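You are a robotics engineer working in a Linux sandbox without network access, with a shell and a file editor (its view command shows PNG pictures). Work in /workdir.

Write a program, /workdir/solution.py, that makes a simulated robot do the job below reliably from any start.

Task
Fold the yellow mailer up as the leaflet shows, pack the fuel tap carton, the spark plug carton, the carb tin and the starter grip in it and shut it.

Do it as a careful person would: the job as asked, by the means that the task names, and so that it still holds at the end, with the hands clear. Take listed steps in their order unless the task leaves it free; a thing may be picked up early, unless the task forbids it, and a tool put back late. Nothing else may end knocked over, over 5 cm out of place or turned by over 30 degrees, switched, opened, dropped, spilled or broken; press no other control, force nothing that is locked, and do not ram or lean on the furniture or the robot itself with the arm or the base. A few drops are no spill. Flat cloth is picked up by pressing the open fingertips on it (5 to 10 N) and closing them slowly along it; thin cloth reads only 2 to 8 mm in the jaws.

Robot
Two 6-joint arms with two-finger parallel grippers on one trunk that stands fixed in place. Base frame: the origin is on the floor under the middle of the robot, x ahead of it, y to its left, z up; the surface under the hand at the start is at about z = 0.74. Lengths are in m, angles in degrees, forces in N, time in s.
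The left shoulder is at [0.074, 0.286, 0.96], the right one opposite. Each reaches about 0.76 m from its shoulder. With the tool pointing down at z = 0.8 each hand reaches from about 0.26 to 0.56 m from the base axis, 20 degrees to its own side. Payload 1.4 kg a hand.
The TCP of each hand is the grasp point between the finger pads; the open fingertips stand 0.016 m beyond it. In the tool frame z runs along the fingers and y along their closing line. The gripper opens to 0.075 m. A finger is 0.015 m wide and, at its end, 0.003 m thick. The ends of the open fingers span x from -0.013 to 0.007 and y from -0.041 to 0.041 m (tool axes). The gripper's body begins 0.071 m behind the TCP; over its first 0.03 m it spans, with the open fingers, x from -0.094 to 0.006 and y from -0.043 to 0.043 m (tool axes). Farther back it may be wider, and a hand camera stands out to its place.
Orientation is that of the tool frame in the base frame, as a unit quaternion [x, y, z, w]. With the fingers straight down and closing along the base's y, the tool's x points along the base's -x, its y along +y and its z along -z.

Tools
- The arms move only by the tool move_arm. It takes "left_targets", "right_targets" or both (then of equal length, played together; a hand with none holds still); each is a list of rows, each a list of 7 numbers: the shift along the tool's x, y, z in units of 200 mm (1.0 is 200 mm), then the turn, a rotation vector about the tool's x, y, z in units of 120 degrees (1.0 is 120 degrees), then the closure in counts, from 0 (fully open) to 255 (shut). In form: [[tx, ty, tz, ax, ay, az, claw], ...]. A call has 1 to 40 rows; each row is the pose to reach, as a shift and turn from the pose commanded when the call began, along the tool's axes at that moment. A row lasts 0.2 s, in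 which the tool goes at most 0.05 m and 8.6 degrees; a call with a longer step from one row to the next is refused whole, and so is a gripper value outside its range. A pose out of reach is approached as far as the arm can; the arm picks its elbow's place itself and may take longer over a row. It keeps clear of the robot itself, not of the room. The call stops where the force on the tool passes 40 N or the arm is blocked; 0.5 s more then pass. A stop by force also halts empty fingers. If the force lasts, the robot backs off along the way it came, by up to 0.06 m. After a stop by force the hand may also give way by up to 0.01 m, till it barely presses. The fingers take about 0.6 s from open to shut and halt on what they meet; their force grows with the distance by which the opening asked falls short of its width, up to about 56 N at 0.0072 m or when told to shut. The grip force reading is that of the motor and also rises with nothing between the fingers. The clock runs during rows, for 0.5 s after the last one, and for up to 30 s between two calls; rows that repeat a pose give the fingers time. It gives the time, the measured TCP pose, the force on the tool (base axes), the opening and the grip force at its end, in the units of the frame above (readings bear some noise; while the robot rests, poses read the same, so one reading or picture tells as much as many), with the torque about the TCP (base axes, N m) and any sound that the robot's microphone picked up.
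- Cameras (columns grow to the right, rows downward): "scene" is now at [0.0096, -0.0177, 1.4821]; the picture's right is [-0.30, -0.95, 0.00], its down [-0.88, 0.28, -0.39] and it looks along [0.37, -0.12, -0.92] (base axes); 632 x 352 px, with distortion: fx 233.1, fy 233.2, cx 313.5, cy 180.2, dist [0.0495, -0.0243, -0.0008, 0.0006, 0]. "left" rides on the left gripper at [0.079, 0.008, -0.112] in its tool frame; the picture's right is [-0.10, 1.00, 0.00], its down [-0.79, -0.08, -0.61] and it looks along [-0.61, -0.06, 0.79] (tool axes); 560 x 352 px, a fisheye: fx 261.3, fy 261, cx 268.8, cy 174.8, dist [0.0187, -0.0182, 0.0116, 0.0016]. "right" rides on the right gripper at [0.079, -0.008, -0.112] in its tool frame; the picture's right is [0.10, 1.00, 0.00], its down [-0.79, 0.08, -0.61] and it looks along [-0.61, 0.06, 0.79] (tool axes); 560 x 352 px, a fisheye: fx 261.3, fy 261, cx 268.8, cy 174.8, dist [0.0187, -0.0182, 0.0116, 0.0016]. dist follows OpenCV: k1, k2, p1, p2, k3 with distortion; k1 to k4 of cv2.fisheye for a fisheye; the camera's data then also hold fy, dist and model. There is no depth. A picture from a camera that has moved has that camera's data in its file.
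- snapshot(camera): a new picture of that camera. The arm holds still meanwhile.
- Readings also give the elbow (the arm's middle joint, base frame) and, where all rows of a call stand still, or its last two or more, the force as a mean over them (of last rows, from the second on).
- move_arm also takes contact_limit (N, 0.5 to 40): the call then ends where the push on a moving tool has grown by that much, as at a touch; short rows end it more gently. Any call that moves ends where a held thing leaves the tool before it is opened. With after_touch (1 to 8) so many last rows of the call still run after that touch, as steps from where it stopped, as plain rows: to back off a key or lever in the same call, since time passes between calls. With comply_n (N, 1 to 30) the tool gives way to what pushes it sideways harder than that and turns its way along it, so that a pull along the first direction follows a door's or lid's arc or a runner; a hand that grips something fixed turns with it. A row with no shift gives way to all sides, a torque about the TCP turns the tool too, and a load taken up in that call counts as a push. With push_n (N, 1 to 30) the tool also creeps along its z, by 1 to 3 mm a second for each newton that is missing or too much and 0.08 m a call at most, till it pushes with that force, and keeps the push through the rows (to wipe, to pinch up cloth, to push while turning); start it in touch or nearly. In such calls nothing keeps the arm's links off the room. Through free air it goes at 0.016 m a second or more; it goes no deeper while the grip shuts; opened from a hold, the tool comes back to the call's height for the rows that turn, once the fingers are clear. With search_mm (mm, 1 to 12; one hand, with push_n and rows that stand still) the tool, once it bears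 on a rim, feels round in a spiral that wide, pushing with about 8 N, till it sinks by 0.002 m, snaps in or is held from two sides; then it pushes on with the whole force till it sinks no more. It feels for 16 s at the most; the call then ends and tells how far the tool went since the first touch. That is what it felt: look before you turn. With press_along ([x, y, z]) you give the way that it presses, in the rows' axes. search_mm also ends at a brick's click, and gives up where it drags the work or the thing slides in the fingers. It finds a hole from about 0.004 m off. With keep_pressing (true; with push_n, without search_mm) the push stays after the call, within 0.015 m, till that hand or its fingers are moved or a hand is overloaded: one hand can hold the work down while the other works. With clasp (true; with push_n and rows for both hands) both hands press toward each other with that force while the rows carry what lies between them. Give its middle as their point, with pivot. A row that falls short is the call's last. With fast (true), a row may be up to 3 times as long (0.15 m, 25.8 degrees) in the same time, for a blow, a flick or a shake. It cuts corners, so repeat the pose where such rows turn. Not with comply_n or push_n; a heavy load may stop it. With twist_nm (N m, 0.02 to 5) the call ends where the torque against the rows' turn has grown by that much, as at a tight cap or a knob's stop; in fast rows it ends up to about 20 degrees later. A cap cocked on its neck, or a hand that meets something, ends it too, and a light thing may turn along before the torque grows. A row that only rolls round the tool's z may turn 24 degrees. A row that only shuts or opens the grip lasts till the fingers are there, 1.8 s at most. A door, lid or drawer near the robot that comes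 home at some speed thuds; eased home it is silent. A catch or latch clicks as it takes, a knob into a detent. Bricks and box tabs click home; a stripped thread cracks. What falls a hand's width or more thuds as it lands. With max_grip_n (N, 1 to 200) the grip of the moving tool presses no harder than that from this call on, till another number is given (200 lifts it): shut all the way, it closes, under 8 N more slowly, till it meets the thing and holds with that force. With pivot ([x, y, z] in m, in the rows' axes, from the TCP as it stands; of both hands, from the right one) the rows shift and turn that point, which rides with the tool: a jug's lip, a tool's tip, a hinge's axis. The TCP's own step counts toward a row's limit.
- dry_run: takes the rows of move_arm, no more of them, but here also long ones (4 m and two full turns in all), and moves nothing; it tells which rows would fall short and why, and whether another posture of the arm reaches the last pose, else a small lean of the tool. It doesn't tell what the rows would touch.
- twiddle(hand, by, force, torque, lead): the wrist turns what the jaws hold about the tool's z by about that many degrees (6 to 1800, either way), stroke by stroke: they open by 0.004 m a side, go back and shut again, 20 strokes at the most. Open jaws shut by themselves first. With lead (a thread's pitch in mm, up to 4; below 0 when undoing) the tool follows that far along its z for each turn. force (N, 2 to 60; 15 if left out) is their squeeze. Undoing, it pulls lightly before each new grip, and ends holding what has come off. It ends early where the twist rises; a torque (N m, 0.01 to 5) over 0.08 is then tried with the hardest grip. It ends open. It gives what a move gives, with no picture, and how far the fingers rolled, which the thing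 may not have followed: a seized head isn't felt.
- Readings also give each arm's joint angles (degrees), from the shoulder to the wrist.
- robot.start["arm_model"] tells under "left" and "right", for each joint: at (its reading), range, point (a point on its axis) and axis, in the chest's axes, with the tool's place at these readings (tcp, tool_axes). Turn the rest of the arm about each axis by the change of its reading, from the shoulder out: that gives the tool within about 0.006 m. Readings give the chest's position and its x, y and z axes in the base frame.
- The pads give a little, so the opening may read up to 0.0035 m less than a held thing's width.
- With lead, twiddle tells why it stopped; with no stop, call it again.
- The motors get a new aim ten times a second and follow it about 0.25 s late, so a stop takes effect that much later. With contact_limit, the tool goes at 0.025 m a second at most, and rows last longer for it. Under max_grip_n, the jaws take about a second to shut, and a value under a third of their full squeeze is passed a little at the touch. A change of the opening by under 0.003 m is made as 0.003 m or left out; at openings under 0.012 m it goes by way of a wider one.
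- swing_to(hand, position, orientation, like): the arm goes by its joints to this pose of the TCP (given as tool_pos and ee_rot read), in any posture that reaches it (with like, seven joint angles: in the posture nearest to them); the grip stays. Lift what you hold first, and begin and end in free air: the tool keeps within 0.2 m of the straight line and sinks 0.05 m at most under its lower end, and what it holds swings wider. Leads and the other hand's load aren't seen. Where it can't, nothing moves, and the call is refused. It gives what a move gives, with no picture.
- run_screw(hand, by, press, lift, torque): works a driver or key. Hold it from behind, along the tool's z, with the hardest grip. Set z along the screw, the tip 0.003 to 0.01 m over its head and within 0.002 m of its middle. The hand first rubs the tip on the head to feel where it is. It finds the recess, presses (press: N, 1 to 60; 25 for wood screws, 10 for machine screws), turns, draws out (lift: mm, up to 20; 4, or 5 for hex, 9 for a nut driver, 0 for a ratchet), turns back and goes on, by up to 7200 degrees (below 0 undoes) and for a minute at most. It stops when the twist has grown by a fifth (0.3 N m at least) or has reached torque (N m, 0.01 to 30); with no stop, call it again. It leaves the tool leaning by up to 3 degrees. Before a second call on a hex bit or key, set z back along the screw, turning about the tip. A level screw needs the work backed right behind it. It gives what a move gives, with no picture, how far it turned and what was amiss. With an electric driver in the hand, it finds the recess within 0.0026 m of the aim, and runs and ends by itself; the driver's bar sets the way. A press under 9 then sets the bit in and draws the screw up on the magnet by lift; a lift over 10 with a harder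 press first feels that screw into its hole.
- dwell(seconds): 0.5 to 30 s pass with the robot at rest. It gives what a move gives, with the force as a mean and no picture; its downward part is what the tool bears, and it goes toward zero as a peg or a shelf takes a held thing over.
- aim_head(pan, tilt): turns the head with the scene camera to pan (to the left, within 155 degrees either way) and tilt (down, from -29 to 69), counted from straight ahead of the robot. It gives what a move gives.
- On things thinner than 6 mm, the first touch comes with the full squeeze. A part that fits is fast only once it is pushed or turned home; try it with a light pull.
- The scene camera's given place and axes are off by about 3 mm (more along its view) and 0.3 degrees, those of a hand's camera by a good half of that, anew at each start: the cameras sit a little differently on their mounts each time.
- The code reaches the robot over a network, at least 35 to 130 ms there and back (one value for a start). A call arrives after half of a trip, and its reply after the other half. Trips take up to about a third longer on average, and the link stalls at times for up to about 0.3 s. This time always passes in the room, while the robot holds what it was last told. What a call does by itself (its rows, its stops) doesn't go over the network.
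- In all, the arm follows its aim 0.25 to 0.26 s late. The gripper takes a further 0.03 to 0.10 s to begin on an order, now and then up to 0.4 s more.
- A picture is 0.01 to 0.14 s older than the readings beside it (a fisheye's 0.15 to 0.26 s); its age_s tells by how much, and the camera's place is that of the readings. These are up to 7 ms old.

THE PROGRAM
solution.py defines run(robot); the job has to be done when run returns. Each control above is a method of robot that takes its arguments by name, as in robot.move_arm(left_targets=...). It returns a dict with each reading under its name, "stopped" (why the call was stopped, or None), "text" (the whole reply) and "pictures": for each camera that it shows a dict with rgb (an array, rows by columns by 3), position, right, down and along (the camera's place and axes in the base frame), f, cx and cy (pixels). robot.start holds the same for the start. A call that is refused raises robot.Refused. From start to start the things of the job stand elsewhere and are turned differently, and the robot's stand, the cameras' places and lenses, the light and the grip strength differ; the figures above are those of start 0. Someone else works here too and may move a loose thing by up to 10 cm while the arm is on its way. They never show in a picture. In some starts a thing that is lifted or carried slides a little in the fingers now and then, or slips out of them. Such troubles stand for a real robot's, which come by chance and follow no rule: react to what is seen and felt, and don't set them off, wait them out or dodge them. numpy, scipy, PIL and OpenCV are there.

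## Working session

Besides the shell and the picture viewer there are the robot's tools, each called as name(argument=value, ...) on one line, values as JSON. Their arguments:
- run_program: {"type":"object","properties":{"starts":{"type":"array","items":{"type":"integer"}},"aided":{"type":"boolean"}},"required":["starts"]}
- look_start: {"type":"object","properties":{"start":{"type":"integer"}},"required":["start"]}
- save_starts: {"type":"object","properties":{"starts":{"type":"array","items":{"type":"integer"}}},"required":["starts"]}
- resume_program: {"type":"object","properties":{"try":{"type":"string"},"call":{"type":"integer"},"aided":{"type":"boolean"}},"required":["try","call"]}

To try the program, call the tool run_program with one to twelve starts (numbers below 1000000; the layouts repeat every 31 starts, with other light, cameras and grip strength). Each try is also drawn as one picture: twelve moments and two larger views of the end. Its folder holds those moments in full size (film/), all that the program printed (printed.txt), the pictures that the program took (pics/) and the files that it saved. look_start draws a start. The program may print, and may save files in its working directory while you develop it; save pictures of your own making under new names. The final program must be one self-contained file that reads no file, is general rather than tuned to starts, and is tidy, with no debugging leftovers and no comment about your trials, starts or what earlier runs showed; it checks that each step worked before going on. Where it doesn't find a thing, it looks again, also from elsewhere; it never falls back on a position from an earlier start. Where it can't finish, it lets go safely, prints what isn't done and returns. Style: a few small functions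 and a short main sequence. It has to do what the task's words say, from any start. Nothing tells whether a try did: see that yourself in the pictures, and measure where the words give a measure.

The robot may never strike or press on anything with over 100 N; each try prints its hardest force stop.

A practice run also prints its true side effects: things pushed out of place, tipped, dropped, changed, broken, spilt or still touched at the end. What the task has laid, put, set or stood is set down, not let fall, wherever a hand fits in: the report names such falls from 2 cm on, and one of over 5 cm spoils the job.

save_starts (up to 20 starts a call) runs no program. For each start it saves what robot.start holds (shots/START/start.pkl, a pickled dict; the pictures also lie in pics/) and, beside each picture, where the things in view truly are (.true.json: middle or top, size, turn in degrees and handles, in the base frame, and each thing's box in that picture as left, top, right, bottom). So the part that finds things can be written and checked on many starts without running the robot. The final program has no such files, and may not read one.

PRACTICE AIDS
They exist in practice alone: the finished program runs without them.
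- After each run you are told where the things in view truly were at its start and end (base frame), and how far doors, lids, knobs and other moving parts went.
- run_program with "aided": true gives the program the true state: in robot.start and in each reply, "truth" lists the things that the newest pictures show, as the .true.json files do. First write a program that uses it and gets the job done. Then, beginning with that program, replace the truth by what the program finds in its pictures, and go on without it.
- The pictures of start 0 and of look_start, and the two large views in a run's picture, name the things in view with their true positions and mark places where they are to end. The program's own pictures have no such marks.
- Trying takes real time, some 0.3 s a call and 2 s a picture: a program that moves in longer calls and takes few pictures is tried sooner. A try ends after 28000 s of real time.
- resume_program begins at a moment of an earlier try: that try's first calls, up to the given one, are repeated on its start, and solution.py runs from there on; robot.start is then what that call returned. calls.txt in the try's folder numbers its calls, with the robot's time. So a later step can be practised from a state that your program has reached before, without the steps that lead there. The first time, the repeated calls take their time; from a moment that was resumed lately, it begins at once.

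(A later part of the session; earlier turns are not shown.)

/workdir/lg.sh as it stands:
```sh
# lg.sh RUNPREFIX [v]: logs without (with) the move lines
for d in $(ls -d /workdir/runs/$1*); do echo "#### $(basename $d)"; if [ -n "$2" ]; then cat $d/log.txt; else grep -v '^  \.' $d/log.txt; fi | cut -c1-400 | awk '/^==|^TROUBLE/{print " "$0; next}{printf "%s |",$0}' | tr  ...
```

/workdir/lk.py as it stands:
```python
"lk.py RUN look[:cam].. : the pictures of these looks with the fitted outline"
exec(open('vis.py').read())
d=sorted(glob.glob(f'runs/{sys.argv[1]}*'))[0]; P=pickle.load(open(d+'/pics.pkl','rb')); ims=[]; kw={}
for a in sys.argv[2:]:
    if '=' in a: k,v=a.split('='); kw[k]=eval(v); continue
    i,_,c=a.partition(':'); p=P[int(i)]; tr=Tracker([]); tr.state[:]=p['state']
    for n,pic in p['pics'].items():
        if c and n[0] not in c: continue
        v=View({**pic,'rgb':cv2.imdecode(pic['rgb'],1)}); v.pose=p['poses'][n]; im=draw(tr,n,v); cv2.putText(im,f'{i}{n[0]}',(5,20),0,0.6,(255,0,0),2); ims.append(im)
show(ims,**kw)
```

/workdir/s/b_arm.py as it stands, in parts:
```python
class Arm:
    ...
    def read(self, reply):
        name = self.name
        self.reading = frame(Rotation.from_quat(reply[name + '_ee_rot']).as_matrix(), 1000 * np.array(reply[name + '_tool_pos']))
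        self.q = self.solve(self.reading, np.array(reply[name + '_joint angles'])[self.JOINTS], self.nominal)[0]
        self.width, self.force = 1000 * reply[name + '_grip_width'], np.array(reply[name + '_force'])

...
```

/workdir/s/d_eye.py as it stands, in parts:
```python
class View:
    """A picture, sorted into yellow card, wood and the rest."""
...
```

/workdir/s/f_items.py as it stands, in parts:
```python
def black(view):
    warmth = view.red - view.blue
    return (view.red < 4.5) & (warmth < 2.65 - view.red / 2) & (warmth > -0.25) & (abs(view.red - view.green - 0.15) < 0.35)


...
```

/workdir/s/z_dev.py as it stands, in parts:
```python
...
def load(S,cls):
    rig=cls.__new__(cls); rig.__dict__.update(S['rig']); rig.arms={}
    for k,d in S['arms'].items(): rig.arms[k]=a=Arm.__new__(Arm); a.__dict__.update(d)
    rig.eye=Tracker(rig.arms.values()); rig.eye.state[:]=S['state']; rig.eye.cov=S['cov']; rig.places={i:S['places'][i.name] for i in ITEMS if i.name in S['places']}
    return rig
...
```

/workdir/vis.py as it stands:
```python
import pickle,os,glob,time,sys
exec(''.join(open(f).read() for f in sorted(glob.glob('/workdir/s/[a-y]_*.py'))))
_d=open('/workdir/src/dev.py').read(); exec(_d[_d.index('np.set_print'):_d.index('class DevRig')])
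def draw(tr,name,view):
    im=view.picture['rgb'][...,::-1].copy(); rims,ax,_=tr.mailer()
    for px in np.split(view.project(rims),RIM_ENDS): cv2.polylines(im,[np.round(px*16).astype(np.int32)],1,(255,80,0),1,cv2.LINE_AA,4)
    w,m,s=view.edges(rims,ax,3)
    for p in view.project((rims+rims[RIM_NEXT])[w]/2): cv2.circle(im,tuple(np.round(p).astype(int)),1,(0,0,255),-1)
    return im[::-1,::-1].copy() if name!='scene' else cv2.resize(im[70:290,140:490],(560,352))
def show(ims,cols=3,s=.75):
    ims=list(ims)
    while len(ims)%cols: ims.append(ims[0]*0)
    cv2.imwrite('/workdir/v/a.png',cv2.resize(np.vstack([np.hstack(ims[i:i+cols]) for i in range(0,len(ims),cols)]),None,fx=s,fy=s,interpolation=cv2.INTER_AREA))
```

run_program(starts=[20,1,14,17,0,15], aided=true)

```text
start 20: the program ran to its end; ended at 368 s after 197 calls; force stops 0; side effects: kit mailer right inner is still touched; picture: runs/063_start20/film.png
truly, at the start (base frame, m): yellow mailer middle [0.411, -0.061, 0.741], turned -89.0 degrees; fuel tap carton middle [0.423, -0.414, 0.751], turned -45.0 degrees; yellow mailer inside top [0.415, -0.061, 0.743], turned -89.0 degrees; spark plug carton middle [0.306, 0.289, 0.751], turned 96.0 degrees; carb tin middle [0.548, -0.286, 0.749], turned -132.0 degrees; starter grip middle [0.581, 0.199, 0.749], turned 118.0 degrees; yellow mailer left front ear middle [0.312, 0.072, 0.741], turned to -0.0 degrees (shut 90.0, open 0.0); yellow mailer front wall middle [0.313, -0.063, 0.741], turned to 0.0 degrees (shut 90.0, open 0.0); yellow mailer left outer wall middle [0.409, 0.079, 0.741], turned to 0.0 degrees (shut 90.0, open 0.0); yellow mailer left wall top middle [0.408, 0.114, 0.741], turned to 0.0 degrees (shut 90.0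, open 0.0); yellow mailer left inner wall middle [0.408, 0.148, 0.741], turned to 0.0 degrees (shut 90.0, open 0.0); yellow mailer right front ear middle [0.316, -0.198, 0.741], turned to -0.0 degrees (shut 90.0, open 0.0); yellow mailer right outer wall middle [0.413, -0.201, 0.741], turned to 0.0 degrees (shut 90.0, open 0.0); yellow mailer right wall top middle [0.414, -0.236, 0.741], turned to 0.0 degrees (shut 90.0, open 0.0); yellow mailer left back ear middle [0.506, 0.075, 0.741], turned to 0.0 degrees (shut 90.0, open 0.0); yellow mailer right inner wall middle [0.414, -0.27, 0.741], turned to 0.0 degrees (shut 90.0, open 0.0)
truly, at the end (base frame, m): yellow mailer middle [0.325, -0.02, 0.742], turned -93.0 degrees; fuel tap carton middle [0.423, -0.414, 0.751], turned -45.0 degrees; yellow mailer inside top [0.329, -0.02, 0.743], turned -93.0 degrees; spark plug carton middle [0.33, 0.45, 0.751], turned 180.0 degrees; carb tin middle [0.332, -0.456, 0.749], turned -132.0 degrees; starter grip middle [0.446, 0.45, 0.749], turned -180.0 degrees; yellow mailer right wall top middle [0.316, -0.195, 0.741], turned to -0.4 degrees (shut 90.0, open 0.0); yellow mailer right inner wall middle [0.315, -0.229, 0.741], turned to 0.5 degrees (shut 90.0, open 0.0); yellow mailer right outer wall middle [0.318, -0.16, 0.742], turned to -0.0 degrees (shut 90.0, open 0.0); yellow mailer right back ear middle [0.4, -0.159, 0.767], turned to -0.7 degrees (shut 90.0, open 0.0); yellow mailer right front ear middle [0.226, -0.15, 0.757], turned to 0.0 degrees (shut 90.0, open 0.0); yellow mailer right lid wing middle [0.45, -0.147, 0.854], turned to 0.0 degrees (shut 90.0, open 0.0); yellow mailer left inner wall middle [0.335, 0.189, 0.742], turned to 0.2 degrees (shut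 90.0, open 0.0); yellow mailer left wall top middle [0.334, 0.155, 0.742], turned to 1.2 degrees (shut 90.0, open 0.0); yellow mailer back wall middle [0.407, -0.024, 0.769], turned to 59.6 degrees (shut 90.0, open 0.0); yellow mailer left lid wing middle [0.459, 0.094, 0.855], turned to 7.2 degrees (shut 90.0, open 0.0)
truly, parts that move: yellow mailer left front ear turns from 90 (shut) to 0 (open) degrees: -0 at the start, -0 to -0 on the way, 0 at the end; yellow mailer front wall turns from 90 (shut) to 0 (open) degrees: 0 at the start, 0 to 67.9 on the way, 30.3 at the end; yellow mailer left outer wall turns from 90 (shut) to 0 (open) degrees: 0 at the start, -6.9 to 1.2 on the way, 0 at the end; yellow mailer left wall top turns from 90 (shut) to 0 (open) degrees: 0 at the start, -0.2 to 5.4 on the way, 1.2 at the end; yellow mailer left inner wall turns from 90 (shut) to 0 (open) degrees: 0 at the start, 0 to 0.2 on the way, 0.2 at the end; yellow mailer right front ear turns from 90 (shut) to 0 (open) degrees: -0 at the start, -0 to -0 on the way, 0 at the end; yellow mailer right outer wall turns from 90 (shut) to 0 (open) degrees: 0 at the start, 0 to 1.6 on the way, -0 at the end; yellow mailer right wall top turns from 90 (shut) to 0 (open) degrees: 0 at the start, -0.4 to 0.1 on the way, -0.4 at the end

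start 1: the program ran to its end; ended at 485 s after 236 calls; force stops 0; side effects: kit mailer front is still touched; picture: runs/063_start1/film.png
truly, at the start (base frame, m): yellow mailer middle [0.438, -0.121, 0.741], turned -61.0 degrees; fuel tap carton middle [0.428, -0.42, 0.751], turned 70.0 degrees; yellow mailer inside top [0.441, -0.119, 0.743], turned -61.0 degrees; spark plug carton middle [0.565, 0.249, 0.751], turned 67.0 degrees; carb tin middle [0.675, -0.349, 0.749], turned 90.0 degrees; starter grip middle [0.436, 0.194, 0.749], turned -48.0 degrees; yellow mailer left inner wall middle [0.338, 0.063, 0.741], turned to 0.0 degrees (shut 90.0, open 0.0); yellow mailer left wall top middle [0.354, 0.033, 0.741], turned to 0.0 degrees (shut 90.0, open 0.0); yellow mailer left front ear middle [0.288, -0.049, 0.741], turned to -0.0 degrees (shut 90.0, open 0.0); yellow mailer left outer wall middle [0.371, 0.002, 0.741], turned to 0.0 degrees (shut 90.0, open 0.0); yellow mailer front wall middle [0.352, -0.168, 0.741], turned to 0.0 degrees (shut 90.0, open 0.0); yellow mailer right front ear middle [0.417, -0.286, 0.741], turned to -0.0 degrees (shut 90.0, open 0.0); yellow mailer left back ear middle [0.458, 0.044, 0.741], turned to 0.0 degrees (shut 90.0, open 0.0); yellow mailer right outer wall middle [0.505, -0.244, 0.741], turned to 0.0 degrees (shut 90.0, open 0.0); yellow mailer right wall top middle [0.521, -0.275, 0.741], turned to 0.0 degrees (shut 90.0, open 0.0); yellow mailer right inner wall middle [0.538, -0.305, 0.741], turned to 0.0 degrees (shut 90.0, open 0.0)
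truly, at the end (base frame, m): yellow mailer middle [0.42, -0.006, 0.741], turned -91.0 degrees; fuel tap carton middle [0.428, -0.42, 0.751], turned 70.0 degrees; yellow mailer inside top [0.424, -0.006, 0.743], turned -91.0 degrees; spark plug carton middle [0.332, 0.45, 0.751], turned 0.0 degrees; carb tin middle [0.326, -0.455, 0.749], turned 90.0 degrees; starter grip middle [0.451, 0.452, 0.749], turned 0.0 degrees; yellow mailer right front ear middle [0.35, -0.14, 0.772], turned to 0.1 degrees (shut 90.0, open 0.0); yellow mailer front wall middle [0.352, -0.005, 0.773], turned to 87.5 degrees (shut 90.0, open 0.0); yellow mailer right outer wall middle [0.418, -0.146, 0.742], turned to 0.1 degrees (shut 90.0, open 0.0); yellow mailer right wall top middle [0.417, -0.181, 0.742], turned to -0.1 degrees (shut 90.0, open 0.0); yellow mailer right inner wall middle [0.416, -0.215, 0.742], turned to 0.1 degrees (shut 90.0, open 0.0); yellow mailer right back ear middle [0.495, -0.142, 0.77], turned to -13.1 degrees (shut 90.0, open 0.0); yellow mailer back wall middle [0.491, -0.008, 0.773], turned to 81.5 degrees (shut 90.0, open 0.0); yellow mailer right lid wing middle [0.501, -0.128, 0.87], turned to 0.1 degrees (shut 90.0, open 0.0); yellow mailer lid middle [0.504, -0.008, 0.868], turned to 2.0 degrees (shut 90.0, open 0.0); yellow mailer left inner wall middle [0.424, 0.203, 0.742], turned to 0.1 degrees (shut 90.0, open 0.0)
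truly, parts that move: yellow mailer left inner wall turns from 90 (shut) to 0 (open) degrees: 0 at the start, 0 to 1.2 on the way, 0.1 at the end; yellow mailer left wall top turns from 90 (shut) to 0 (open) degrees: 0 at the start, -0.2 to 4.4 on the way, -0.2 at the end; yellow mailer left front ear turns from 90 (shut) to 0 (open) degrees: -0 at the start, -0 to 0.1 on the way, 0.1 at the end; yellow mailer left outer wall turns from 90 (shut) to 0 (open) degrees: 0 at the start, -5.3 to 0.7 on the way, 0 at the end; yellow mailer front wall turns from 90 (shut) to 0 (open) degrees: 0 at the start, -0.1 to 87.5 on the way, 87.5 at the end; yellow mailer right front ear turns from 90 (shut) to 0 (open) degrees: -0 at the start, -0 to 0.2 on the way, 0.1 at the end; yellow mailer left back ear turns from 90 (shut) to 0 (open) degrees: 0 at the start, -27.7 to 38.6 on the way, -8.4 at the end; yellow mailer right outer wall turns from 90 (shut) to 0 (open) degrees: 0 at the start, 0 to 1.3 on the way, 0.1 at the end

start 14: the program ran to its end; ended at 535 s after 275 calls; force stops 0; side effects: kit mailer front is still touched; picture: runs/063_start14/film.png
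truly, at the start (base frame, m): yellow mailer middle [0.463, -0.017, 0.741], turned -2.0 degrees; fuel tap carton middle [0.383, -0.252, 0.751], turned -1.0 degrees; yellow mailer inside top [0.463, -0.013, 0.743], turned -2.0 degrees; spark plug carton middle [0.207, 0.263, 0.751], turned 37.0 degrees; carb tin middle [0.475, -0.263, 0.749], turned 67.0 degrees; starter grip middle [0.427, 0.416, 0.749], turned 110.0 degrees; yellow mailer left front ear middle [0.325, -0.109, 0.741], turned to -0.0 degrees (shut 90.0, open 0.0); yellow mailer left outer wall middle [0.323, -0.012, 0.741], turned to 0.0 degrees (shut 90.0, open 0.0); yellow mailer left wall top middle [0.288, -0.011, 0.741], turned to 0.0 degrees (shut 90.0, open 0.0); yellow mailer left inner wall middle [0.254, -0.01, 0.741], turned to 0.0 degrees (shut 90.0, open 0.0); yellow mailer front wall middle [0.46, -0.115, 0.741], turned to 0.0 degrees (shut 90.0, open 0.0); yellow mailer left lid wing middle [0.349, 0.183, 0.741], turned to 0.0 degrees (shut 90.0, open 0.0); yellow mailer left back ear middle [0.332, 0.084, 0.741], turned to 0.0 degrees (shut 90.0, open 0.0); yellow mailer lid middle [0.469, 0.177, 0.741], turned to 0.0 degrees (shut 90.0, open 0.0); yellow mailer back wall middle [0.466, 0.081, 0.741], turned to -0.0 degrees (shut 90.0, open 0.0); yellow mailer tuck flap middle [0.472, 0.27, 0.741], turned to -0.0 degrees (shut 90.0, open 0.0)
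truly, at the end (base frame, m): yellow mailer middle [0.428, -0.003, 0.741], turned -90.0 degrees; yellow mailer inside top [0.432, -0.003, 0.743], turned -90.0 degrees; spark plug carton middle [0.341, 0.451, 0.751], turned 0.0 degrees; carb tin middle [0.326, -0.457, 0.749], turned 71.0 degrees; starter grip middle [0.427, 0.416, 0.749], turned 110.0 degrees; yellow mailer right front ear middle [0.36, -0.138, 0.772], turned to 0.0 degrees (shut 90.0, open 0.0); yellow mailer front wall middle [0.36, -0.003, 0.773], turned to 87.9 degrees (shut 90.0, open 0.0); yellow mailer right outer wall middle [0.427, -0.143, 0.742], turned to 0.1 degrees (shut 90.0, open 0.0); yellow mailer right wall top middle [0.427, -0.178, 0.742], turned to -0.1 degrees (shut 90.0, open 0.0); yellow mailer right back ear middle [0.505, -0.138, 0.771], turned to -13.2 degrees (shut 90.0, open 0.0); yellow mailer back wall middle [0.499, -0.004, 0.773], turned to 82.2 degrees (shut 90.0, open 0.0); yellow mailer right inner wall middle [0.427, -0.212, 0.742], turned to 0.1 degrees (shut 90.0, open 0.0); yellow mailer right lid wing middle [0.51, -0.124, 0.87], turned to 0.1 degrees (shut 90.0, open 0.0); yellow mailer lid middle [0.511, -0.004, 0.868], turned to 0.7 degrees (shut 90.0, open 0.0); yellow mailer left inner wall middle [0.429, 0.206, 0.742], turned to 0.2 degrees (shut 90.0, open 0.0); yellow mailer left front ear middle [0.361, 0.132, 0.772], turned to 0.0 degrees (shut 90.0, open 0.0)
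truly, parts that move: yellow mailer left front ear turns from 90 (shut) to 0 (open) degrees: -0 at the start, -0 to 0.1 on the way, 0 at the end; yellow mailer left outer wall turns from 90 (shut) to 0 (open) degrees: 0 at the start, -6.7 to 1.4 on the way, 0 at the end; yellow mailer left wall top turns from 90 (shut) to 0 (open) degrees: 0 at the start, -0.2 to 5.3 on the way, -0.2 at the end; yellow mailer left inner wall turns from 90 (shut) to 0 (open) degrees: 0 at the start, 0 to 1.2 on the way, 0.2 at the end; yellow mailer front wall turns from 90 (shut) to 0 (open) degrees: 0 at the start, -0.1 to 87.9 on the way, 87.9 at the end; yellow mailer left lid wing turns from 90 (shut) to 0 (open) degrees: 0 at the start, -8.6 to 18.8 on the way, 7.8 at the end; yellow mailer left back ear turns from 90 (shut) to 0 (open) degrees: 0 at the start, -27.9 to 47.5 on the way, -4.2 at the end; yellow mailer lid turns from 90 (shut) to 0 (open) degrees: 0 at the start, -7.1 to 8 on the way, 0.7 at the end

start 17: the program ran to its end; ended at 644 s after 331 calls; force stops 1, the hardest at 43 N; side effects: none; picture: runs/063_start17/film.png
truly, at the start (base frame, m): yellow mailer middle [0.398, -0.045, 0.741], turned -33.0 degrees; fuel tap carton middle [0.286, -0.479, 0.751], turned 13.0 degrees; yellow mailer inside top [0.4, -0.042, 0.743], turned -33.0 degrees; spark plug carton middle [0.24, 0.228, 0.751], turned -35.0 degrees; carb tin middle [0.336, -0.315, 0.749], turned 36.0 degrees; starter grip middle [0.243, 0.322, 0.749], turned 179.0 degrees; yellow mailer left back ear middle [0.337, 0.109, 0.741], turned to 0.0 degrees (shut 90.0, open 0.0); yellow mailer left outer wall middle [0.281, 0.031, 0.741], turned to 0.0 degrees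 (shut 90.0, open 0.0); yellow mailer left wall top middle [0.251, 0.05, 0.741], turned to 0.0 degrees (shut 90.0, open 0.0); yellow mailer left inner wall middle [0.222, 0.068, 0.741], turned to 0.0 degrees (shut 90.0, open 0.0); yellow mailer left lid wing middle [0.403, 0.185, 0.741], turned to 0.0 degrees (shut 90.0, open 0.0); yellow mailer back wall middle [0.452, 0.037, 0.741], turned to -0.0 degrees (shut 90.0, open 0.0); yellow mailer lid middle [0.504, 0.118, 0.741], turned to 0.0 degrees (shut 90.0, open 0.0); yellow mailer left front ear middle [0.233, -0.053, 0.741], turned to -0.0 degrees (shut 90.0, open 0.0); yellow mailer front wall middle [0.345, -0.127, 0.741], turned to 0.0 degrees (shut 90.0, open 0.0); yellow mailer tuck flap middle [0.554, 0.196, 0.741], turned to -0.0 degrees (shut 90.0, open 0.0)
truly, at the end (base frame, m): yellow mailer middle [0.418, 0.006, 0.742], turned -90.0 degrees; fuel tap carton middle [0.286, -0.479, 0.751], turned 13.0 degrees; yellow mailer inside top [0.422, 0.006, 0.743], turned -90.0 degrees; spark plug carton middle [0.446, 0.454, 0.751], turned -1.0 degrees; carb tin middle [0.444, -0.455, 0.749], turned 36.0 degrees; starter grip middle [0.243, 0.322, 0.749], turned 179.0 degrees; yellow mailer right front ear middle [0.322, -0.129, 0.742], turned to 0.1 degrees (shut 90.0, open 0.0); yellow mailer front wall middle [0.32, 0.005, 0.742], turned to 0.1 degrees (shut 90.0, open 0.0); yellow mailer right outer wall middle [0.419, -0.134, 0.742], turned to 0.0 degrees (shut 90.0, open 0.0); yellow mailer right wall top middle [0.419, -0.169, 0.742], turned to -0.1 degrees (shut 90.0, open 0.0); yellow mailer right inner wall middle [0.419, -0.203, 0.742], turned to 0.1 degrees (shut 90.0, open 0.0); yellow mailer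 left inner wall middle [0.417, 0.215, 0.742], turned to 0.2 degrees (shut 90.0, open 0.0); yellow mailer left wall top middle [0.417, 0.181, 0.742], turned to -0.2 degrees (shut 90.0, open 0.0); yellow mailer left front ear middle [0.32, 0.14, 0.742], turned to 0.0 degrees (shut 90.0, open 0.0); yellow mailer left outer wall middle [0.417, 0.146, 0.742], turned to 0.0 degrees (shut 90.0, open 0.0); yellow mailer right back ear middle [0.515, -0.128, 0.742], turned to 0.0 degrees (shut 90.0, open 0.0)
truly, parts that move: yellow mailer left back ear turns from 90 (shut) to 0 (open) degrees: 0 at the start, 0 to 0.1 on the way, 0.1 at the end; yellow mailer left outer wall turns from 90 (shut) to 0 (open) degrees: 0 at the start, 0 to 0.1 on the way, 0 at the end; yellow mailer left wall top turns from 90 (shut) to 0 (open) degrees: 0 at the start, -0.2 to 0 on the way, -0.2 at the end; yellow mailer left inner wall turns from 90 (shut) to 0 (open) degrees: 0 at the start, 0 to 0.2 on the way, 0.2 at the end; yellow mailer left lid wing turns from 90 (shut) to 0 (open) degrees: 0 at the start, 0 to 0.1 on the way, 0 at the end; yellow mailer back wall turns from 90 (shut) to 0 (open) degrees: -0 at the start, -0 to -0 on the way, 0 at the end; yellow mailer lid turns from 90 (shut) to 0 (open) degrees: 0 at the start, 0 to 0 on the way, 0 at the end; yellow mailer left front ear turns from 90 (shut) to 0 (open) degrees: -0 at the start, -0 to 0.1 on the way, 0 at the end

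start 0: the program ran to its end; ended at 333 s after 185 calls; force stops 0; side effects: kit mailer is still touched; picture: runs/063_start0/film.png
truly, at the start (base frame, m): yellow mailer middle [0.275, -0.074, 0.741], turned -75.0 degrees; fuel tap carton middle [0.272, -0.419, 0.751], turned -132.0 degrees; yellow mailer inside top [0.279, -0.073, 0.743], turned -75.0 degrees; spark plug carton middle [0.213, 0.213, 0.751], turned -33.0 degrees; carb tin middle [0.365, -0.356, 0.749], turned -113.0 degrees; starter grip middle [0.441, 0.219, 0.749], turned 50.0 degrees; yellow mailer left outer wall middle [0.239, 0.062, 0.741], turned to 0.0 degrees (shut 90.0, open 0.0); yellow mailer right wall top middle [0.319, -0.243, 0.741], turned to 0.0 degrees (shut 90.0, open 0.0); yellow mailer right outer wall middle [0.31, -0.209, 0.741], turned to 0.0 degrees (shut 90.0, open 0.0); yellow mailer right inner wall middle [0.328, -0.276, 0.741], turned to 0.0 degrees (shut 90.0, open 0.0); yellow mailer left wall top middle [0.23, 0.095, 0.741], turned to 0.0 degrees (shut 90.0, open 0.0); yellow mailer left back ear middle [0.334, 0.081, 0.741], turned to 0.0 degrees (shut 90.0, open 0.0); yellow mailer left inner wall middle [0.222, 0.129, 0.741], turned to 0.0 degrees (shut 90.0, open 0.0); yellow mailer right front ear middle [0.215, -0.229, 0.741], turned to -0.0 degrees (shut 90.0, open 0.0); yellow mailer right back ear middle [0.403, -0.18, 0.741], turned to 0.0 degrees (shut 90.0, open 0.0); yellow mailer left front ear middle [0.147, 0.032, 0.741], turned to -0.0 degrees (shut 90.0, open 0.0)
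truly, at the end (base frame, m): yellow mailer middle [0.319, -0.005, 0.741], turned -89.0 degrees; fuel tap carton middle [0.272, -0.419, 0.751], turned -132.0 degrees; yellow mailer inside top [0.323, -0.005, 0.743], turned -89.0 degrees; spark plug carton middle [0.454, 0.443, 0.751], turned -50.0 degrees; carb tin middle [0.443, -0.454, 0.749], turned -114.0 degrees; starter grip middle [0.333, 0.449, 0.749], turned 0.0 degrees; yellow mailer front wall middle [0.226, -0.005, 0.757], turned to 30.5 degrees (shut 90.0, open 0.0); yellow mailer back wall middle [0.415, -0.004, 0.754], turned to 23.2 degrees (shut 90.0, open 0.0); yellow mailer left outer wall middle [0.318, 0.135, 0.742], turned to 0.0 degrees (shut 90.0, open 0.0); yellow mailer left front ear middle [0.226, 0.129, 0.757], turned to 0.1 degrees (shut 90.0, open 0.0); yellow mailer left wall top middle [0.318, 0.17, 0.742], turned to -0.2 degrees (shut 90.0, open 0.0); yellow mailer left back ear middle [0.408, 0.129, 0.763], turned to 20.4 degrees (shut 90.0, open 0.0); yellow mailer right outer wall middle [0.321, -0.145, 0.742], turned to 0.1 degrees (shut 90.0, open 0.0); yellow mailer right front ear middle [0.228, -0.14, 0.757], turned to 0.0 degrees (shut 90.0, open 0.0); yellow mailer left inner wall middle [0.317, 0.205, 0.742], turned to 0.2 degrees (shut 90.0, open 0.0); yellow mailer right back ear middle [0.415, -0.139, 0.753], turned to 0.0 degrees (shut 90.0, open 0.0)
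truly, parts that move: yellow mailer left outer wall turns from 90 (shut) to 0 (open) degrees: 0 at the start, 0 to 1.4 on the way, 0 at the end; yellow mailer right wall top turns from 90 (shut) to 0 (open) degrees: 0 at the start, -0.2 to 0 on the way, -0.2 at the end; yellow mailer right outer wall turns from 90 (shut) to 0 (open) degrees: 0 at the start, 0 to 1.3 on the way, 0.1 at the end; yellow mailer right inner wall turns from 90 (shut) to 0 (open) degrees: 0 at the start, 0 to 0.2 on the way, 0.2 at the end; yellow mailer left wall top turns from 90 (shut) to 0 (open) degrees: 0 at the start, -0.2 to 0 on the way, -0.2 at the end; yellow mailer left back ear turns from 90 (shut) to 0 (open) degrees: 0 at the start, 0 to 39 on the way, 20.4 at the end; yellow mailer left inner wall turns from 90 (shut) to 0 (open) degrees: 0 at the start, 0 to 0.2 on the way, 0.2 at the end; yellow mailer right front ear turns from 90 (shut) to 0 (open) degrees: -0 at the start, -0 to -0 on the way, 0 at the end

start 15: the program ran to its end; ended at 270 s after 164 calls; force stops 0; side effects: kit mailer is still touched; picture: runs/063_start15/film.png
truly, at the start (base frame, m): yellow mailer middle [0.39, -0.007, 0.741], turned -73.0 degrees; fuel tap carton middle [0.405, -0.303, 0.751], turned -86.0 degrees; yellow mailer inside top [0.393, -0.006, 0.743], turned -73.0 degrees; spark plug carton middle [0.525, 0.305, 0.751], turned -111.0 degrees; carb tin middle [0.601, -0.168, 0.749], turned 131.0 degrees; starter grip middle [0.295, 0.336, 0.749], turned 158.0 degrees; yellow mailer left inner wall middle [0.328, 0.193, 0.741], turned to 0.0 degrees (shut 90.0, open 0.0); yellow mailer left wall top middle [0.338, 0.16, 0.741], turned to 0.0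 degrees (shut 90.0, open 0.0); yellow mailer left outer wall middle [0.348, 0.127, 0.741], turned to 0.0 degrees (shut 90.0, open 0.0); yellow mailer left back ear middle [0.442, 0.15, 0.741], turned to 0.0 degrees (shut 90.0, open 0.0); yellow mailer left front ear middle [0.257, 0.093, 0.741], turned to -0.0 degrees (shut 90.0, open 0.0); yellow mailer left lid wing middle [0.541, 0.166, 0.741], turned to 0.0 degrees (shut 90.0, open 0.0); yellow mailer back wall middle [0.483, 0.022, 0.741], turned to -0.0 degrees (shut 90.0, open 0.0); yellow mailer front wall middle [0.296, -0.036, 0.741], turned to 0.0 degrees (shut 90.0, open 0.0); yellow mailer lid middle [0.575, 0.05, 0.741], turned to -0.0 degrees (shut 90.0, open 0.0); yellow mailer right front ear middle [0.337, -0.164, 0.741], turned to -0.0 degrees (shut 90.0, open 0.0)
truly, at the end (base frame, m): yellow mailer middle [0.384, -0.002, 0.741], turned -86.0 degrees; fuel tap carton middle [0.328, -0.454, 0.751], turned 1.0 degrees; yellow mailer inside top [0.388, -0.002, 0.743], turned -86.0 degrees; spark plug carton middle [0.443, 0.45, 0.751], turned 180.0 degrees; carb tin middle [0.441, -0.454, 0.749], turned 128.0 degrees; starter grip middle [0.332, 0.451, 0.749], turned 180.0 degrees; yellow mailer back wall middle [0.482, 0.004, 0.741], turned to 0.0 degrees (shut 90.0, open 0.0); yellow mailer left back ear middle [0.472, 0.136, 0.753], turned to 21.9 degrees (shut 90.0, open 0.0); yellow mailer left outer wall middle [0.375, 0.137, 0.742], turned to 0.6 degrees (shut 90.0, open 0.0); yellow mailer left wall top middle [0.372, 0.172, 0.742], turned to -0.1 degrees (shut 90.0, open 0.0); yellow mailer front wall middle [0.29, -0.008, 0.757], turned to 30.1 degrees (shut 90.0, open 0.0); yellow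 mailer lid middle [0.578, 0.01, 0.742], turned to 0.0 degrees (shut 90.0, open 0.0); yellow mailer left front ear middle [0.282, 0.126, 0.757], turned to 0.0 degrees (shut 90.0, open 0.0); yellow mailer left lid wing middle [0.571, 0.131, 0.742], turned to 0.3 degrees (shut 90.0, open 0.0); yellow mailer left inner wall middle [0.37, 0.206, 0.742], turned to 0.1 degrees (shut 90.0, open 0.0); yellow mailer right back ear middle [0.489, -0.131, 0.742], turned to 0.0 degrees (shut 90.0, open 0.0)
truly, parts that move: yellow mailer left inner wall turns from 90 (shut) to 0 (open) degrees: 0 at the start, 0 to 0.1 on the way, 0.1 at the end; yellow mailer left wall top turns from 90 (shut) to 0 (open) degrees: 0 at the start, -0.1 to 0 on the way, -0.1 at the end; yellow mailer left outer wall turns from 90 (shut) to 0 (open) degrees: 0 at the start, 0 to 1.2 on the way, 0.6 at the end; yellow mailer left back ear turns from 90 (shut) to 0 (open) degrees: 0 at the start, 0 to 41.3 on the way, 21.9 at the end; yellow mailer left front ear turns from 90 (shut) to 0 (open) degrees: -0 at the start, -0 to -0 on the way, 0 at the end; yellow mailer left lid wing turns from 90 (shut) to 0 (open) degrees: 0 at the start, -10.7 to 0.3 on the way, 0.3 at the end; yellow mailer back wall turns from 90 (shut) to 0 (open) degrees: -0 at the start, -5.1 to -0 on the way, 0 at the end; yellow mailer front wall turns from 90 (shut) to 0 (open) degrees: 0 at the start, 0 to 69 on the way, 30.1 at the end
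```

```bash
cd /workdir; sh lg.sh 063 | sed 's/spot [^|]*|//g'
```

```text
#### 063_start0
    gauge [ 2.2 2.2 -0.3] | look0 c54 [277 -72 15] err[0 0 0] mis0.01 |edge 158.99450989870834 work [418 40 0] | == 0 survey2 done c55 t48
   grasp (1, (180, -15, 0)) |  grasp (1, (180, -15, 0)) | == 1 clear_table done c101 t120
 look1 c106 [278 -73 15] err[0 -2 0] mis0.01 | look2 c115 [332 -11 3] err[0 0 0] mis0.01 | look3 c124 [342 -3 1] err[0 0 0] mis0.01 | == 2 square_up done c125 t166
 look4 c138 [342 -2 1] err[1 0 0] mis0.02 LBe=15/17 | == 3 bend_ear done c139 t204
 look5 c154 [343 -2 0] err[1 1 1] mis0.01 front=33/30 LBe=20/20 | == 4 start_front done c155 t259
 look6 c169 [343 -2 0] err[0 1 1] mis0.02 back=24/25 lid=-2 LBe=20/21 | == 5 start_back done c170 t302
 look7 c181 [322 -2 1] err[0 1 0] mis0.01 | == 6 draw_near done c182 t323
STOP 184 the left hand cannot reach [495. 185. 758.] ('[30 -273 149]', array([ 0.5, -1.1, 0.8]), 0.0) | TROUBLE the left hand cannot reach [495. 185. 758.]

#### 063_start1
    gauge [-1.3 1. -0.6] | look0 c54 [437 -120 28] err[0 0 0] mis0.02 |edge 272.0 work [418 0 0] | == 0 survey2 done c55 t48
 grasp (-1, (0, 42, 0)) |  grasp (-1, (0, 42, 0)) |   == 1 clear_table done c101 t127
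 look1 c106 [437 -120 29] err[1 0 0] mis0.05 | look2 c115 [381 -22 3] err[-1 -1 1] mis0.05 | == 2 square_up done c116 t158
 look3 c129 [381 -22 3] err[-1 0 1] mis0.05 LBe=12/14 | == 3 bend_ear done c130 t196
 look4 c145 [383 -22 3] err[0 0 1] mis0.05 front=31/30 LBe=18/19 | == 4 start_front done c146 t251
 TEXT 154 stopped in row 4 (left hand): the held thing left the tool; the commanded pose is now the measured one | look5 c162 [369 -35 6] err[-1 0 0] mis0.09 back=23/24 lid=-1 LBe=20/20 | == 5 start_back done c163 t297
 look6 c174 [314 -35 6] err[0 0 0] mis0.07 | == 6 draw_near done c175 t320
 look7 c194 [318 -38 2] err[0 -1 1] mis0.08 back=62/61 lid=0/1 LBe=15/15 Lw=4/5 | == 7 raise_back done c195 t371
 look8 c215 [318 -38 2] err[-1 0 1] mis0.02 back=87/88 lid=5/3 LBe=11/-8 RBe=-11/-13 | == 8 overbend_back done c216 t448
 look9 c227 [408 -9 0] err[0 1 0] mis0.13 back=81 | == 9 to_place done c228 t472
 look10 c235 [421 -5 -1] err[2 0 0] mis0.25 front=71/88 | TROUBLE the front wall is not in the jaws

#### 063_start14
    gauge [1.7 4.3 0.4] | look0 c54 [465 -13 88] err[0 0 0] mis0.01 |edge 194.0 work [418 0 0] | == 0 survey2 done c55 t44
 grasp (1, (0, -15, 0)) |  grasp (1, (0, -15, 0)) |     == 1 clear_table done c113 t126
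 look1 c118 [465 -13 88] err[0 0 0] mis0.04 | look2 c127 [381 3 64] err[0 0 -1] mis0.02 | look3 c136 [358 -43 33] err[0 -1 0] mis0.02 | look4 c145 [343 -10 5] err[1 1 0] mis0.03 | == 2 square_up done c146 t199
 look5 c159 [343 -10 5] err[1 0 0] mis0.03 LBe=12/13 | == 3 bend_ear done c160 t236
 look6 c175 [345 -10 5] err[0 0 -1] mis0.03 front=31/29 LBe=28/26 | == 4 start_front done c176 t291
 look7 c190 [344 -10 5] err[1 0 0] mis0.05 back=25/24 lid=-3 LBe=28/26 | == 5 start_back done c191 t334
 look8 c202 [321 -10 5] err[1 1 -1] mis0.05 | == 6 draw_near done c203 t355
 look9 c222 [322 -14 2] err[1 1 -1] mis0.04 back=59/59 lid=0/1 LBe=21/20 Lw=7/8 | == 7 raise_back done c223 t404
 look10 c243 [320 -14 2] err[0 1 0] mis0.01 back=87/88 lid=3/1 LBe=17/-4 RBe=-12/-13 | == 8 overbend_back done c244 t481
 look11 c255 [404 -4 2] err[1 1 -1] mis0.04 back=82 LBe=4 | look12 c266 [417 -2 1] err[0 0 0] mis0.05 LBe=-3 | == 9 to_place done c267 t523
 look13 c274 [430 1 0] err[1 0 -1] mis0.08 front=69/88 | TROUBLE the front wall is not in the jaws

#### 063_start15
    gauge [3.5 0.6 0.2] | look0 c54 [394 -6 17] err[0 0 0] mis0.01 |edge 270.88357579337577 work [418 0 0] | == 0 survey2 done c55 t44
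    grasp (-1, (0, 30, 0)) |  grasp (-1, (0, 30, 0)) | == 1 clear_table done c116 t143
 look1 c121 [394 -6 17] err[0 0 0] mis0.02 Rw=3 | look2 c130 [385 -2 4] err[0 0 0] mis0.02 | == 2 square_up done c131 t167
 look3 c144 [386 -2 4] err[0 0 0] mis0.02 LBe=11/13 | == 3 bend_ear done c145 t204
 look4 c160 [388 -3 4] err[1 0 0] mis0.02 front=35/30 LBe=23/22 | == 4 start_front done c161 t259
STOP 163 the arm stopped: stopped in row 28 (right hand): the arm was blocked (hand on something outside); the commanded pose is now the measured one ('[55 50 11]', array([-0.5, -0.3, -0.5]), 0.0) | TROUBLE the arm stopped: stopped in row 28 (right hand): the arm was blocked (hand on something outside); the commanded pose is now the measured one

#### 063_start17
    gauge [0.3 0.9 0.3] | look0 c54 [398 -44 57] err[0 0 0] mis0.01 |edge 204.9988502833589 work [418 10 0] | == 0 survey2 done c55 t48
 grasp (1, (0, -15, 0)) |  grasp (1, (0, 15, 15)) |  grasp (1, (0, -15, 0)) |  near 86 [713 154 8] | near 87 [698 154 8] | grasp (1, (0, -15, 0)) |     == 1 clear_table done c127 t150
 look1 c132 [398 -45 57] err[-1 0 0] mis0.02 | near 132 [246 82 -24] | near 133 [245 59 -3] | near 134 [245 32 -3] | look2 c141 [353 14 27] err[0 1 0] mis0.02 | near 142 [310 -8 32] | TEXT 143 as far as the arm can: row 11 (row 11: the arm would meet the robot's body; short by 0.003 m and 0.0 degrees) | near 143 [310 -8 25] | look3 c152 [351 12 27] err[0 0 -1] mis0.02 | near 152 [312 46 -1] | near 153 [311 -8 30] | TEXT 154 as far as the arm can: row 11 (row 11: the arm would meet the robot's body; short by 0.004 m and 0.0 degrees) | near 154 [311 -8 25] | look4 c163 [350 12 26] err[0 0 0] mis0.01 | near 163 [312 46 0] | near 164 [312 -8 29] | TEXT 165 as far as the arm can: row 11 (row 11: the arm would meet the robot's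 body; short by 0.003 m and 0.0 degrees) | near 165 [312 -8 25] | look5 c174 [349 11 26] err[0 0 0] mis0.02 | near 174 [313 46 1] | near 175 [312 -8 27] | TEXT 176 as far as the arm can: row 11 (row 11: the arm would meet the robot's body; short by 0.004 m and 0.0 degrees) | near 176 [312 -8 25] | look6 c185 [347 11 25] err[0 0 0] mis0.02 | near 185 [314 46 2] | near 186 [313 -8 27] | TEXT 187 as far as the arm can: row 12 (row 12: the arm would meet the robot's body; short by 0.007 m and 0.0 degrees) | near 187 [313 -8 26] | look7 c196 [331 5 20] err[0 -1 0] mis0.02 | near 197 [322 -8 33] | TEXT 198 as far as the arm can: row 12 (row 12: the arm would meet the robot's body; short by 0.007 m and 0.0 degrees) | near 198 [322 -8 33] | == 2 square_up done c201 t301
 look8 c216 [319 1 16] err[0 0 0] mis0.01 LBe=-1/0 | == 3 bend_ear done c217 t339
 near 218 [195 3 280] | TEXT 219 as far as the arm can: row 11 (row 11: the arm would meet the robot's body; short by 0.004 m and 0.0 degrees) | near 219 [137 3 281] | near 220 [137 3 281] | near 221 [80 3 281] | near 222 [40 3 281] | TEXT 223 hed as far as the arm can: row 28 (row 28: the arm would meet the other arm; short by 0.003 m and 0.0 degrees) | near 224 [45 3 278] | look9 c234 [329 -42 10] err[-1 1 0] mis0.01 front=0/0 LBe=-0/-0 | == 4 start_front done c235 t394
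 look10 c249 [330 -42 10] err[-2 0 0] mis0.01 back=2/0 lid=-3/0 LBe=-0/0 | == 5 start_back done c250 t438
 look11 c261 [318 -42 10] err[-2 0 0] mis0.01 | == 6 draw_near done c262 t460
 TEXT 264 as far as the arm can: row 27 (row 27: the arm would meet the robot's body; short by 0.005 m and 1.0 degrees) | look12 c282 [318 -46 5] err[-2 0 0] mis0.01 back=1/0 lid=-2 | == 7 raise_back done c283 t513
 look13 c303 [318 -47 5] err[-2 0 0] mis0.01 back=1/0 lid=-2 | == 8 overbend_back done c304 t591
 near 307 [338 32 1] | near 308 [338 149 6] | near 309 [371 164 -9] | near 310 [437 135 3] | look14 c315 [406 -1 2] err[-1 1 0] mis0.02 | near 315 [410 136 -16] | near 316 [338 144 -22] | near 317 [338 130 0] | near 318 [338 130 0] | near 319 [338 149 6] | near 320 [371 164 -9] | near 321 [437 135 3] | look15 c326 [418 8 0] err[0 1 0] mis0.01 | == 9 to_place done c327 t636
STOP 330 the arm stopped: stopped in row 3 (right hand): the force on the tool passed its limit at 43 N (the readings are from after the stop); the commanded pose is now the measured one ('[-128 -71 8]', array([-0.2, -0.1, 1.4]), 19.0) | TROUBLE the arm stopped: stopped in row 3 (right hand): the force on the tool passed its limit at 43 N (the readings are from after the stop); the commanded pose is now the measured one

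#### 063_start20
    gauge [-0.8 1. -0.1] | look0 c54 [410 -60 1] err[0 0 0] mis0.01 |edge 224.0 work [418 0 0] | == 0 survey2 done c55 t48
    == 1 clear_table done c101 t121
 look1 c106 [410 -60 1] err[0 0 0] mis0.03 | look2 c115 [356 -14 -1] err[0 0 0] mis0.03 | == 2 square_up done c116 t147
 look3 c129 [356 -13 -1] err[0 0 0] mis0.02 LBe=11/12 | == 3 bend_ear done c130 t185
 look4 c145 [357 -13 -1] err[0 0 0] mis0.02 front=31/29 LBe=26/25 | == 4 start_front done c146 t240
 look5 c160 [356 -15 0] err[1 0 0] mis0.04 back=24/24 lid=-2 LBe=27/25 | == 5 start_back done c161 t284
 look6 c172 [323 -15 0] err[0 1 0] mis0.04 | == 6 draw_near done c173 t306
 look7 c192 [325 -19 -3] err[1 0 0] mis0.02 back=60/59 lid=1/1 LBe=20/20 Lw=6/7 | == 7 raise_back done c193 t358
STOP 196 the left hand cannot reach [488. 168. 831.] ('[10 -279 149]', array([ 0.3, -0.4, -0.3]), 0.0) | TROUBLE the left hand cannot reach [488. 168. 831.]
```

```bash
cd /workdir; for s in 17 14; do sed -n '1,/== 1 /p' runs/063_start$s/log.txt | tr -s ' ' | tr '\n' '|'| sed 's/| \. /|/g' | cut -c1-2600; echo; echo; done; sed -n '/== 9 /,$p' runs/063_start1/log.txt | tr -s ' ' | tr '\n' '|'; python3 lk.py 063_start1 9:s 10 cols=3 s=0.8; cp v/a.png v/b.png; python3 lk.py 063_start14 13 cols=3 s=0.8;  python3 -c "
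import cv2,numpy as np; cv2.imwrite('v/a.png',np.vstack([cv2.imread('v/b.png'),cv2.imread('v/a.png')]))"
```

```text
 spot 54 fuel 0.68 [285 -478 12] err[-1 1 -1]| spot 54 carb 0.74 [336 -313 0] err[1 2 -36]| spot 54 spark 0.45 [240 224 -30] err[2 -3 5]| spot 54 start 0.71 [242 323 0] err[2 -1 1]|gauge [0.3 0.9 0.3]| look0 c54 [398 -44 57] err[0 0 0] mis0.01|edge 204.9988502833589 work [418 10 0]|== 0 survey2 done c55 t48| grasp (1, (0, -15, 0))| spot 58 start 0.59 [218 236 -93] err[23 86 88]| grasp (1, (0, 15, 15))| spot 61 start 0.54 [222 242 -9] err[18 80 -8]| grasp (1, (0, -15, 0))|63 L [-2 0 5] e [-1 0 1] w 72|65 L [-2 0 5] e [-1 -1 0] w 24|66 L [-2 0 40] e [-1 0 -1] w 24|68 L [-2 0 17] e [1 2 1] w 24|70 L [-2 0 5] e [1 2 0] w 24|72 L [-2 0 5] e [-2 0 0] w 36|73 L [-2 0 100] e [-2 -1 -2] w 36| spot 76 carb 0.88 [338 -314 0] err[0 1 -36]|78 R [2 0 5] e [1 0 0] w 75|80 R [2 0 5] e [0 0 -1] w 47|81 R [2 0 40] e [-1 2 -2] w 47|83 R [2 0 17] e [-2 0 1] w 47|85 R [2 0 5] e [-2 2 -1] w 47| near 86 [713 154 8]|87 R [2 0 5] e [0 0 1] w 59| near 87 [698 154 8]|88 R [2 0 100] e [0 2 -4] w 59| grasp (1, (0, -15, 0))| spot 91 spark 0.00 | spot 91 spark 0.00 | spot 111 spark 0.55 [362 454 174] err[1 -2 -6]| spot 114 spark 0.83 [365 455 3] err[5 -1 3]|116 L [2 0 5] e [0 1 2] w 56|118 L [2 0 5] e [-1 1 1] w 24|119 L [2 0 40] e [-2 -2 -3] w 24|121 L [2 0 17] e [-1 -1 1] w 24|123 L [2 0 5] e [-3 -1 1] w 24|125 L [2 0 5] e [1 1 3] w 36|126 L [2 0 100] e [-2 -1 -3] w 36|== 1 clear_table done c127 t150|


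 spot 54 fuel 0.74 [387 -248 6] err[4 4 7]| spot 54 carb 0.67 [477 -256 0] err[7 1 -67]| spot 54 spark 0.62 [212 269 36] err[7 2 -1]| spot 54 start 0.67 [426 422 -72] err[6 -1 -2]|gauge [1.7 4.3 0.4]| look0 c54 [465 -13 88] err[0 0 0] mis0.01|edge 194.0 work [418 0 0]|== 0 survey2 done c55 t44| grasp (1, (0, -15, 0))| spot 58 spark 0.50 [204 266 39] err[-2 2 2]| grasp (1, (0, -15, 0))|60 L [-2 0 5] e [1 0 1] w 56|62 L [-2 0 5] e [1 0 0] w 24|63 L [-2 0 40] e [1 0 -1] w 24|65 L [-2 0 17] e [0 2 1] w 24|67 L [-2 0 5] e [0 3 0] w 24|69 L [-2 0 5] e [-1 0 -1] w 36|70 L [-2 0 100] e [-2 -1 -2] w 36| spot 73 carb 0.87 [482 -260 0] err[0 -4 -67]|75 R [2 0 5] e [1 -2 3] w 75|77 R [2 0 5] e [0 0 1] w 0|78 R [2 0 40] e [1 1 -3] w 0|79 R [-246 -27 90] e [0 1 -3] w 0| spot 82 carb 0.66 [468 -331 0] err[1 -2 -71]| spot 85 carb 0.88 [469 -331 0] err[1 -3 -71]|87 R [2 0 5] e [-1 -2 3] w 75|89 R [2 0 5] e [0 0 1] w 48|90 R [2 0 40] e [0 2 -3] w 48|92 R [2 0 17] e [-1 -1 2] w 48|94 R [2 0 5] e [1 2 0] w 48|96 R [2 0 5] e [1 1 1] w 60|97 R [2 0 100] e [1 1 -2] w 60| spot 100 fuel 0.84 [389 -247 177] err[3 1 -2]|102 R [-2 0 5] e [1 -2 2] w 74|104 R [-2 0 5] e [0 -1 1] w 42|105 R [-2 0 40] e [-1 2 -2] w 41|107 R [-2 0 17] e [0 -1 3] w 41|109 R [-2 0 5] e [1 3 1] w 41|111 R [-2 0 5] e [0 0 1] w 53|112 R [-2 0 100] e [0 1 -3] w 53|== 1 clear_table done c113 t126|


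== 9 to_place done c228 t472| . 230 R [-109 -70 18] e [-6 -7 2] w 33| . 231 R [-80 -70 33] e [-2 -3 6] w 4| . 232 R [-63 -70 35] e [4 -3 10] w 4| look10 c235 [421 -5 -1] err[2 0 0] mis0.25 front=71/88|TROUBLE the front wall is not in the jaws|
```

View /workdir/v/a.png

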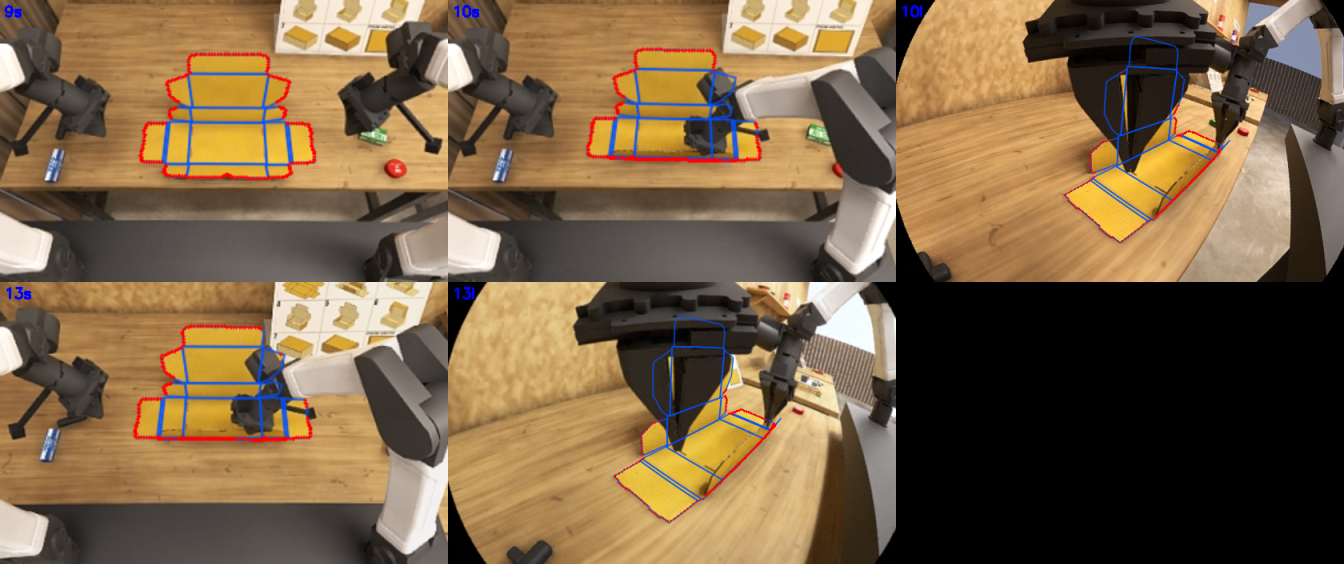

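```bash
cd /workdir; cat > t.py <<'E'
exec(open('vis.py').read())
P=pickle.load(open('runs/063_start1/pics.pkl','rb'))[10]; ims=[]
for n,pic in P['pics'].items():
    v=View({**pic,'rgb':cv2.imdecode(pic['rgb'],1)})
    y=np.clip(v.yellow*3,-1,1)*v.warm; ims.append(cv2.resize(np.uint8(np.dstack([np.maximum(-y,0),np.maximum(y,0),np.maximum(y,0)])*255),(560,352)))
im=cv2.imread('runs/063_start17/pics/058_left.png'); v=View({'rgb':im[...,::-1],'right':[1,0,0],'down':[0,1,0],'along':[0,0,1],'position':[0,0,0]})
ims.append(cv2.convertScaleAbs(im,alpha=2)); ims.append(np.uint8(np.dstack([black(v),v.warm,v.red-v.blue<-0.1])*255))
show(ims,2,.9)
E
python3 t.py
```

```text
[ WARN:0@0.171] global loadsave.cpp:275 findDecoder imread_('runs/063_start17/pics/058_left.png'): can't open/read file: check file path/integrity
Traceback (most recent call last):
  File "/workdir/t.py", line 6, in <module>
    im=cv2.imread('runs/063_start17/pics/058_left.png'); v=View({'rgb':im[...,::-1],'right':[1,0,0],'down':[0,1,0],'along':[0,0,1],'position':[0,0,0]})
                                                                       ~~^^^^^^^^^^
TypeError: 'NoneType' object is not subscriptable
```

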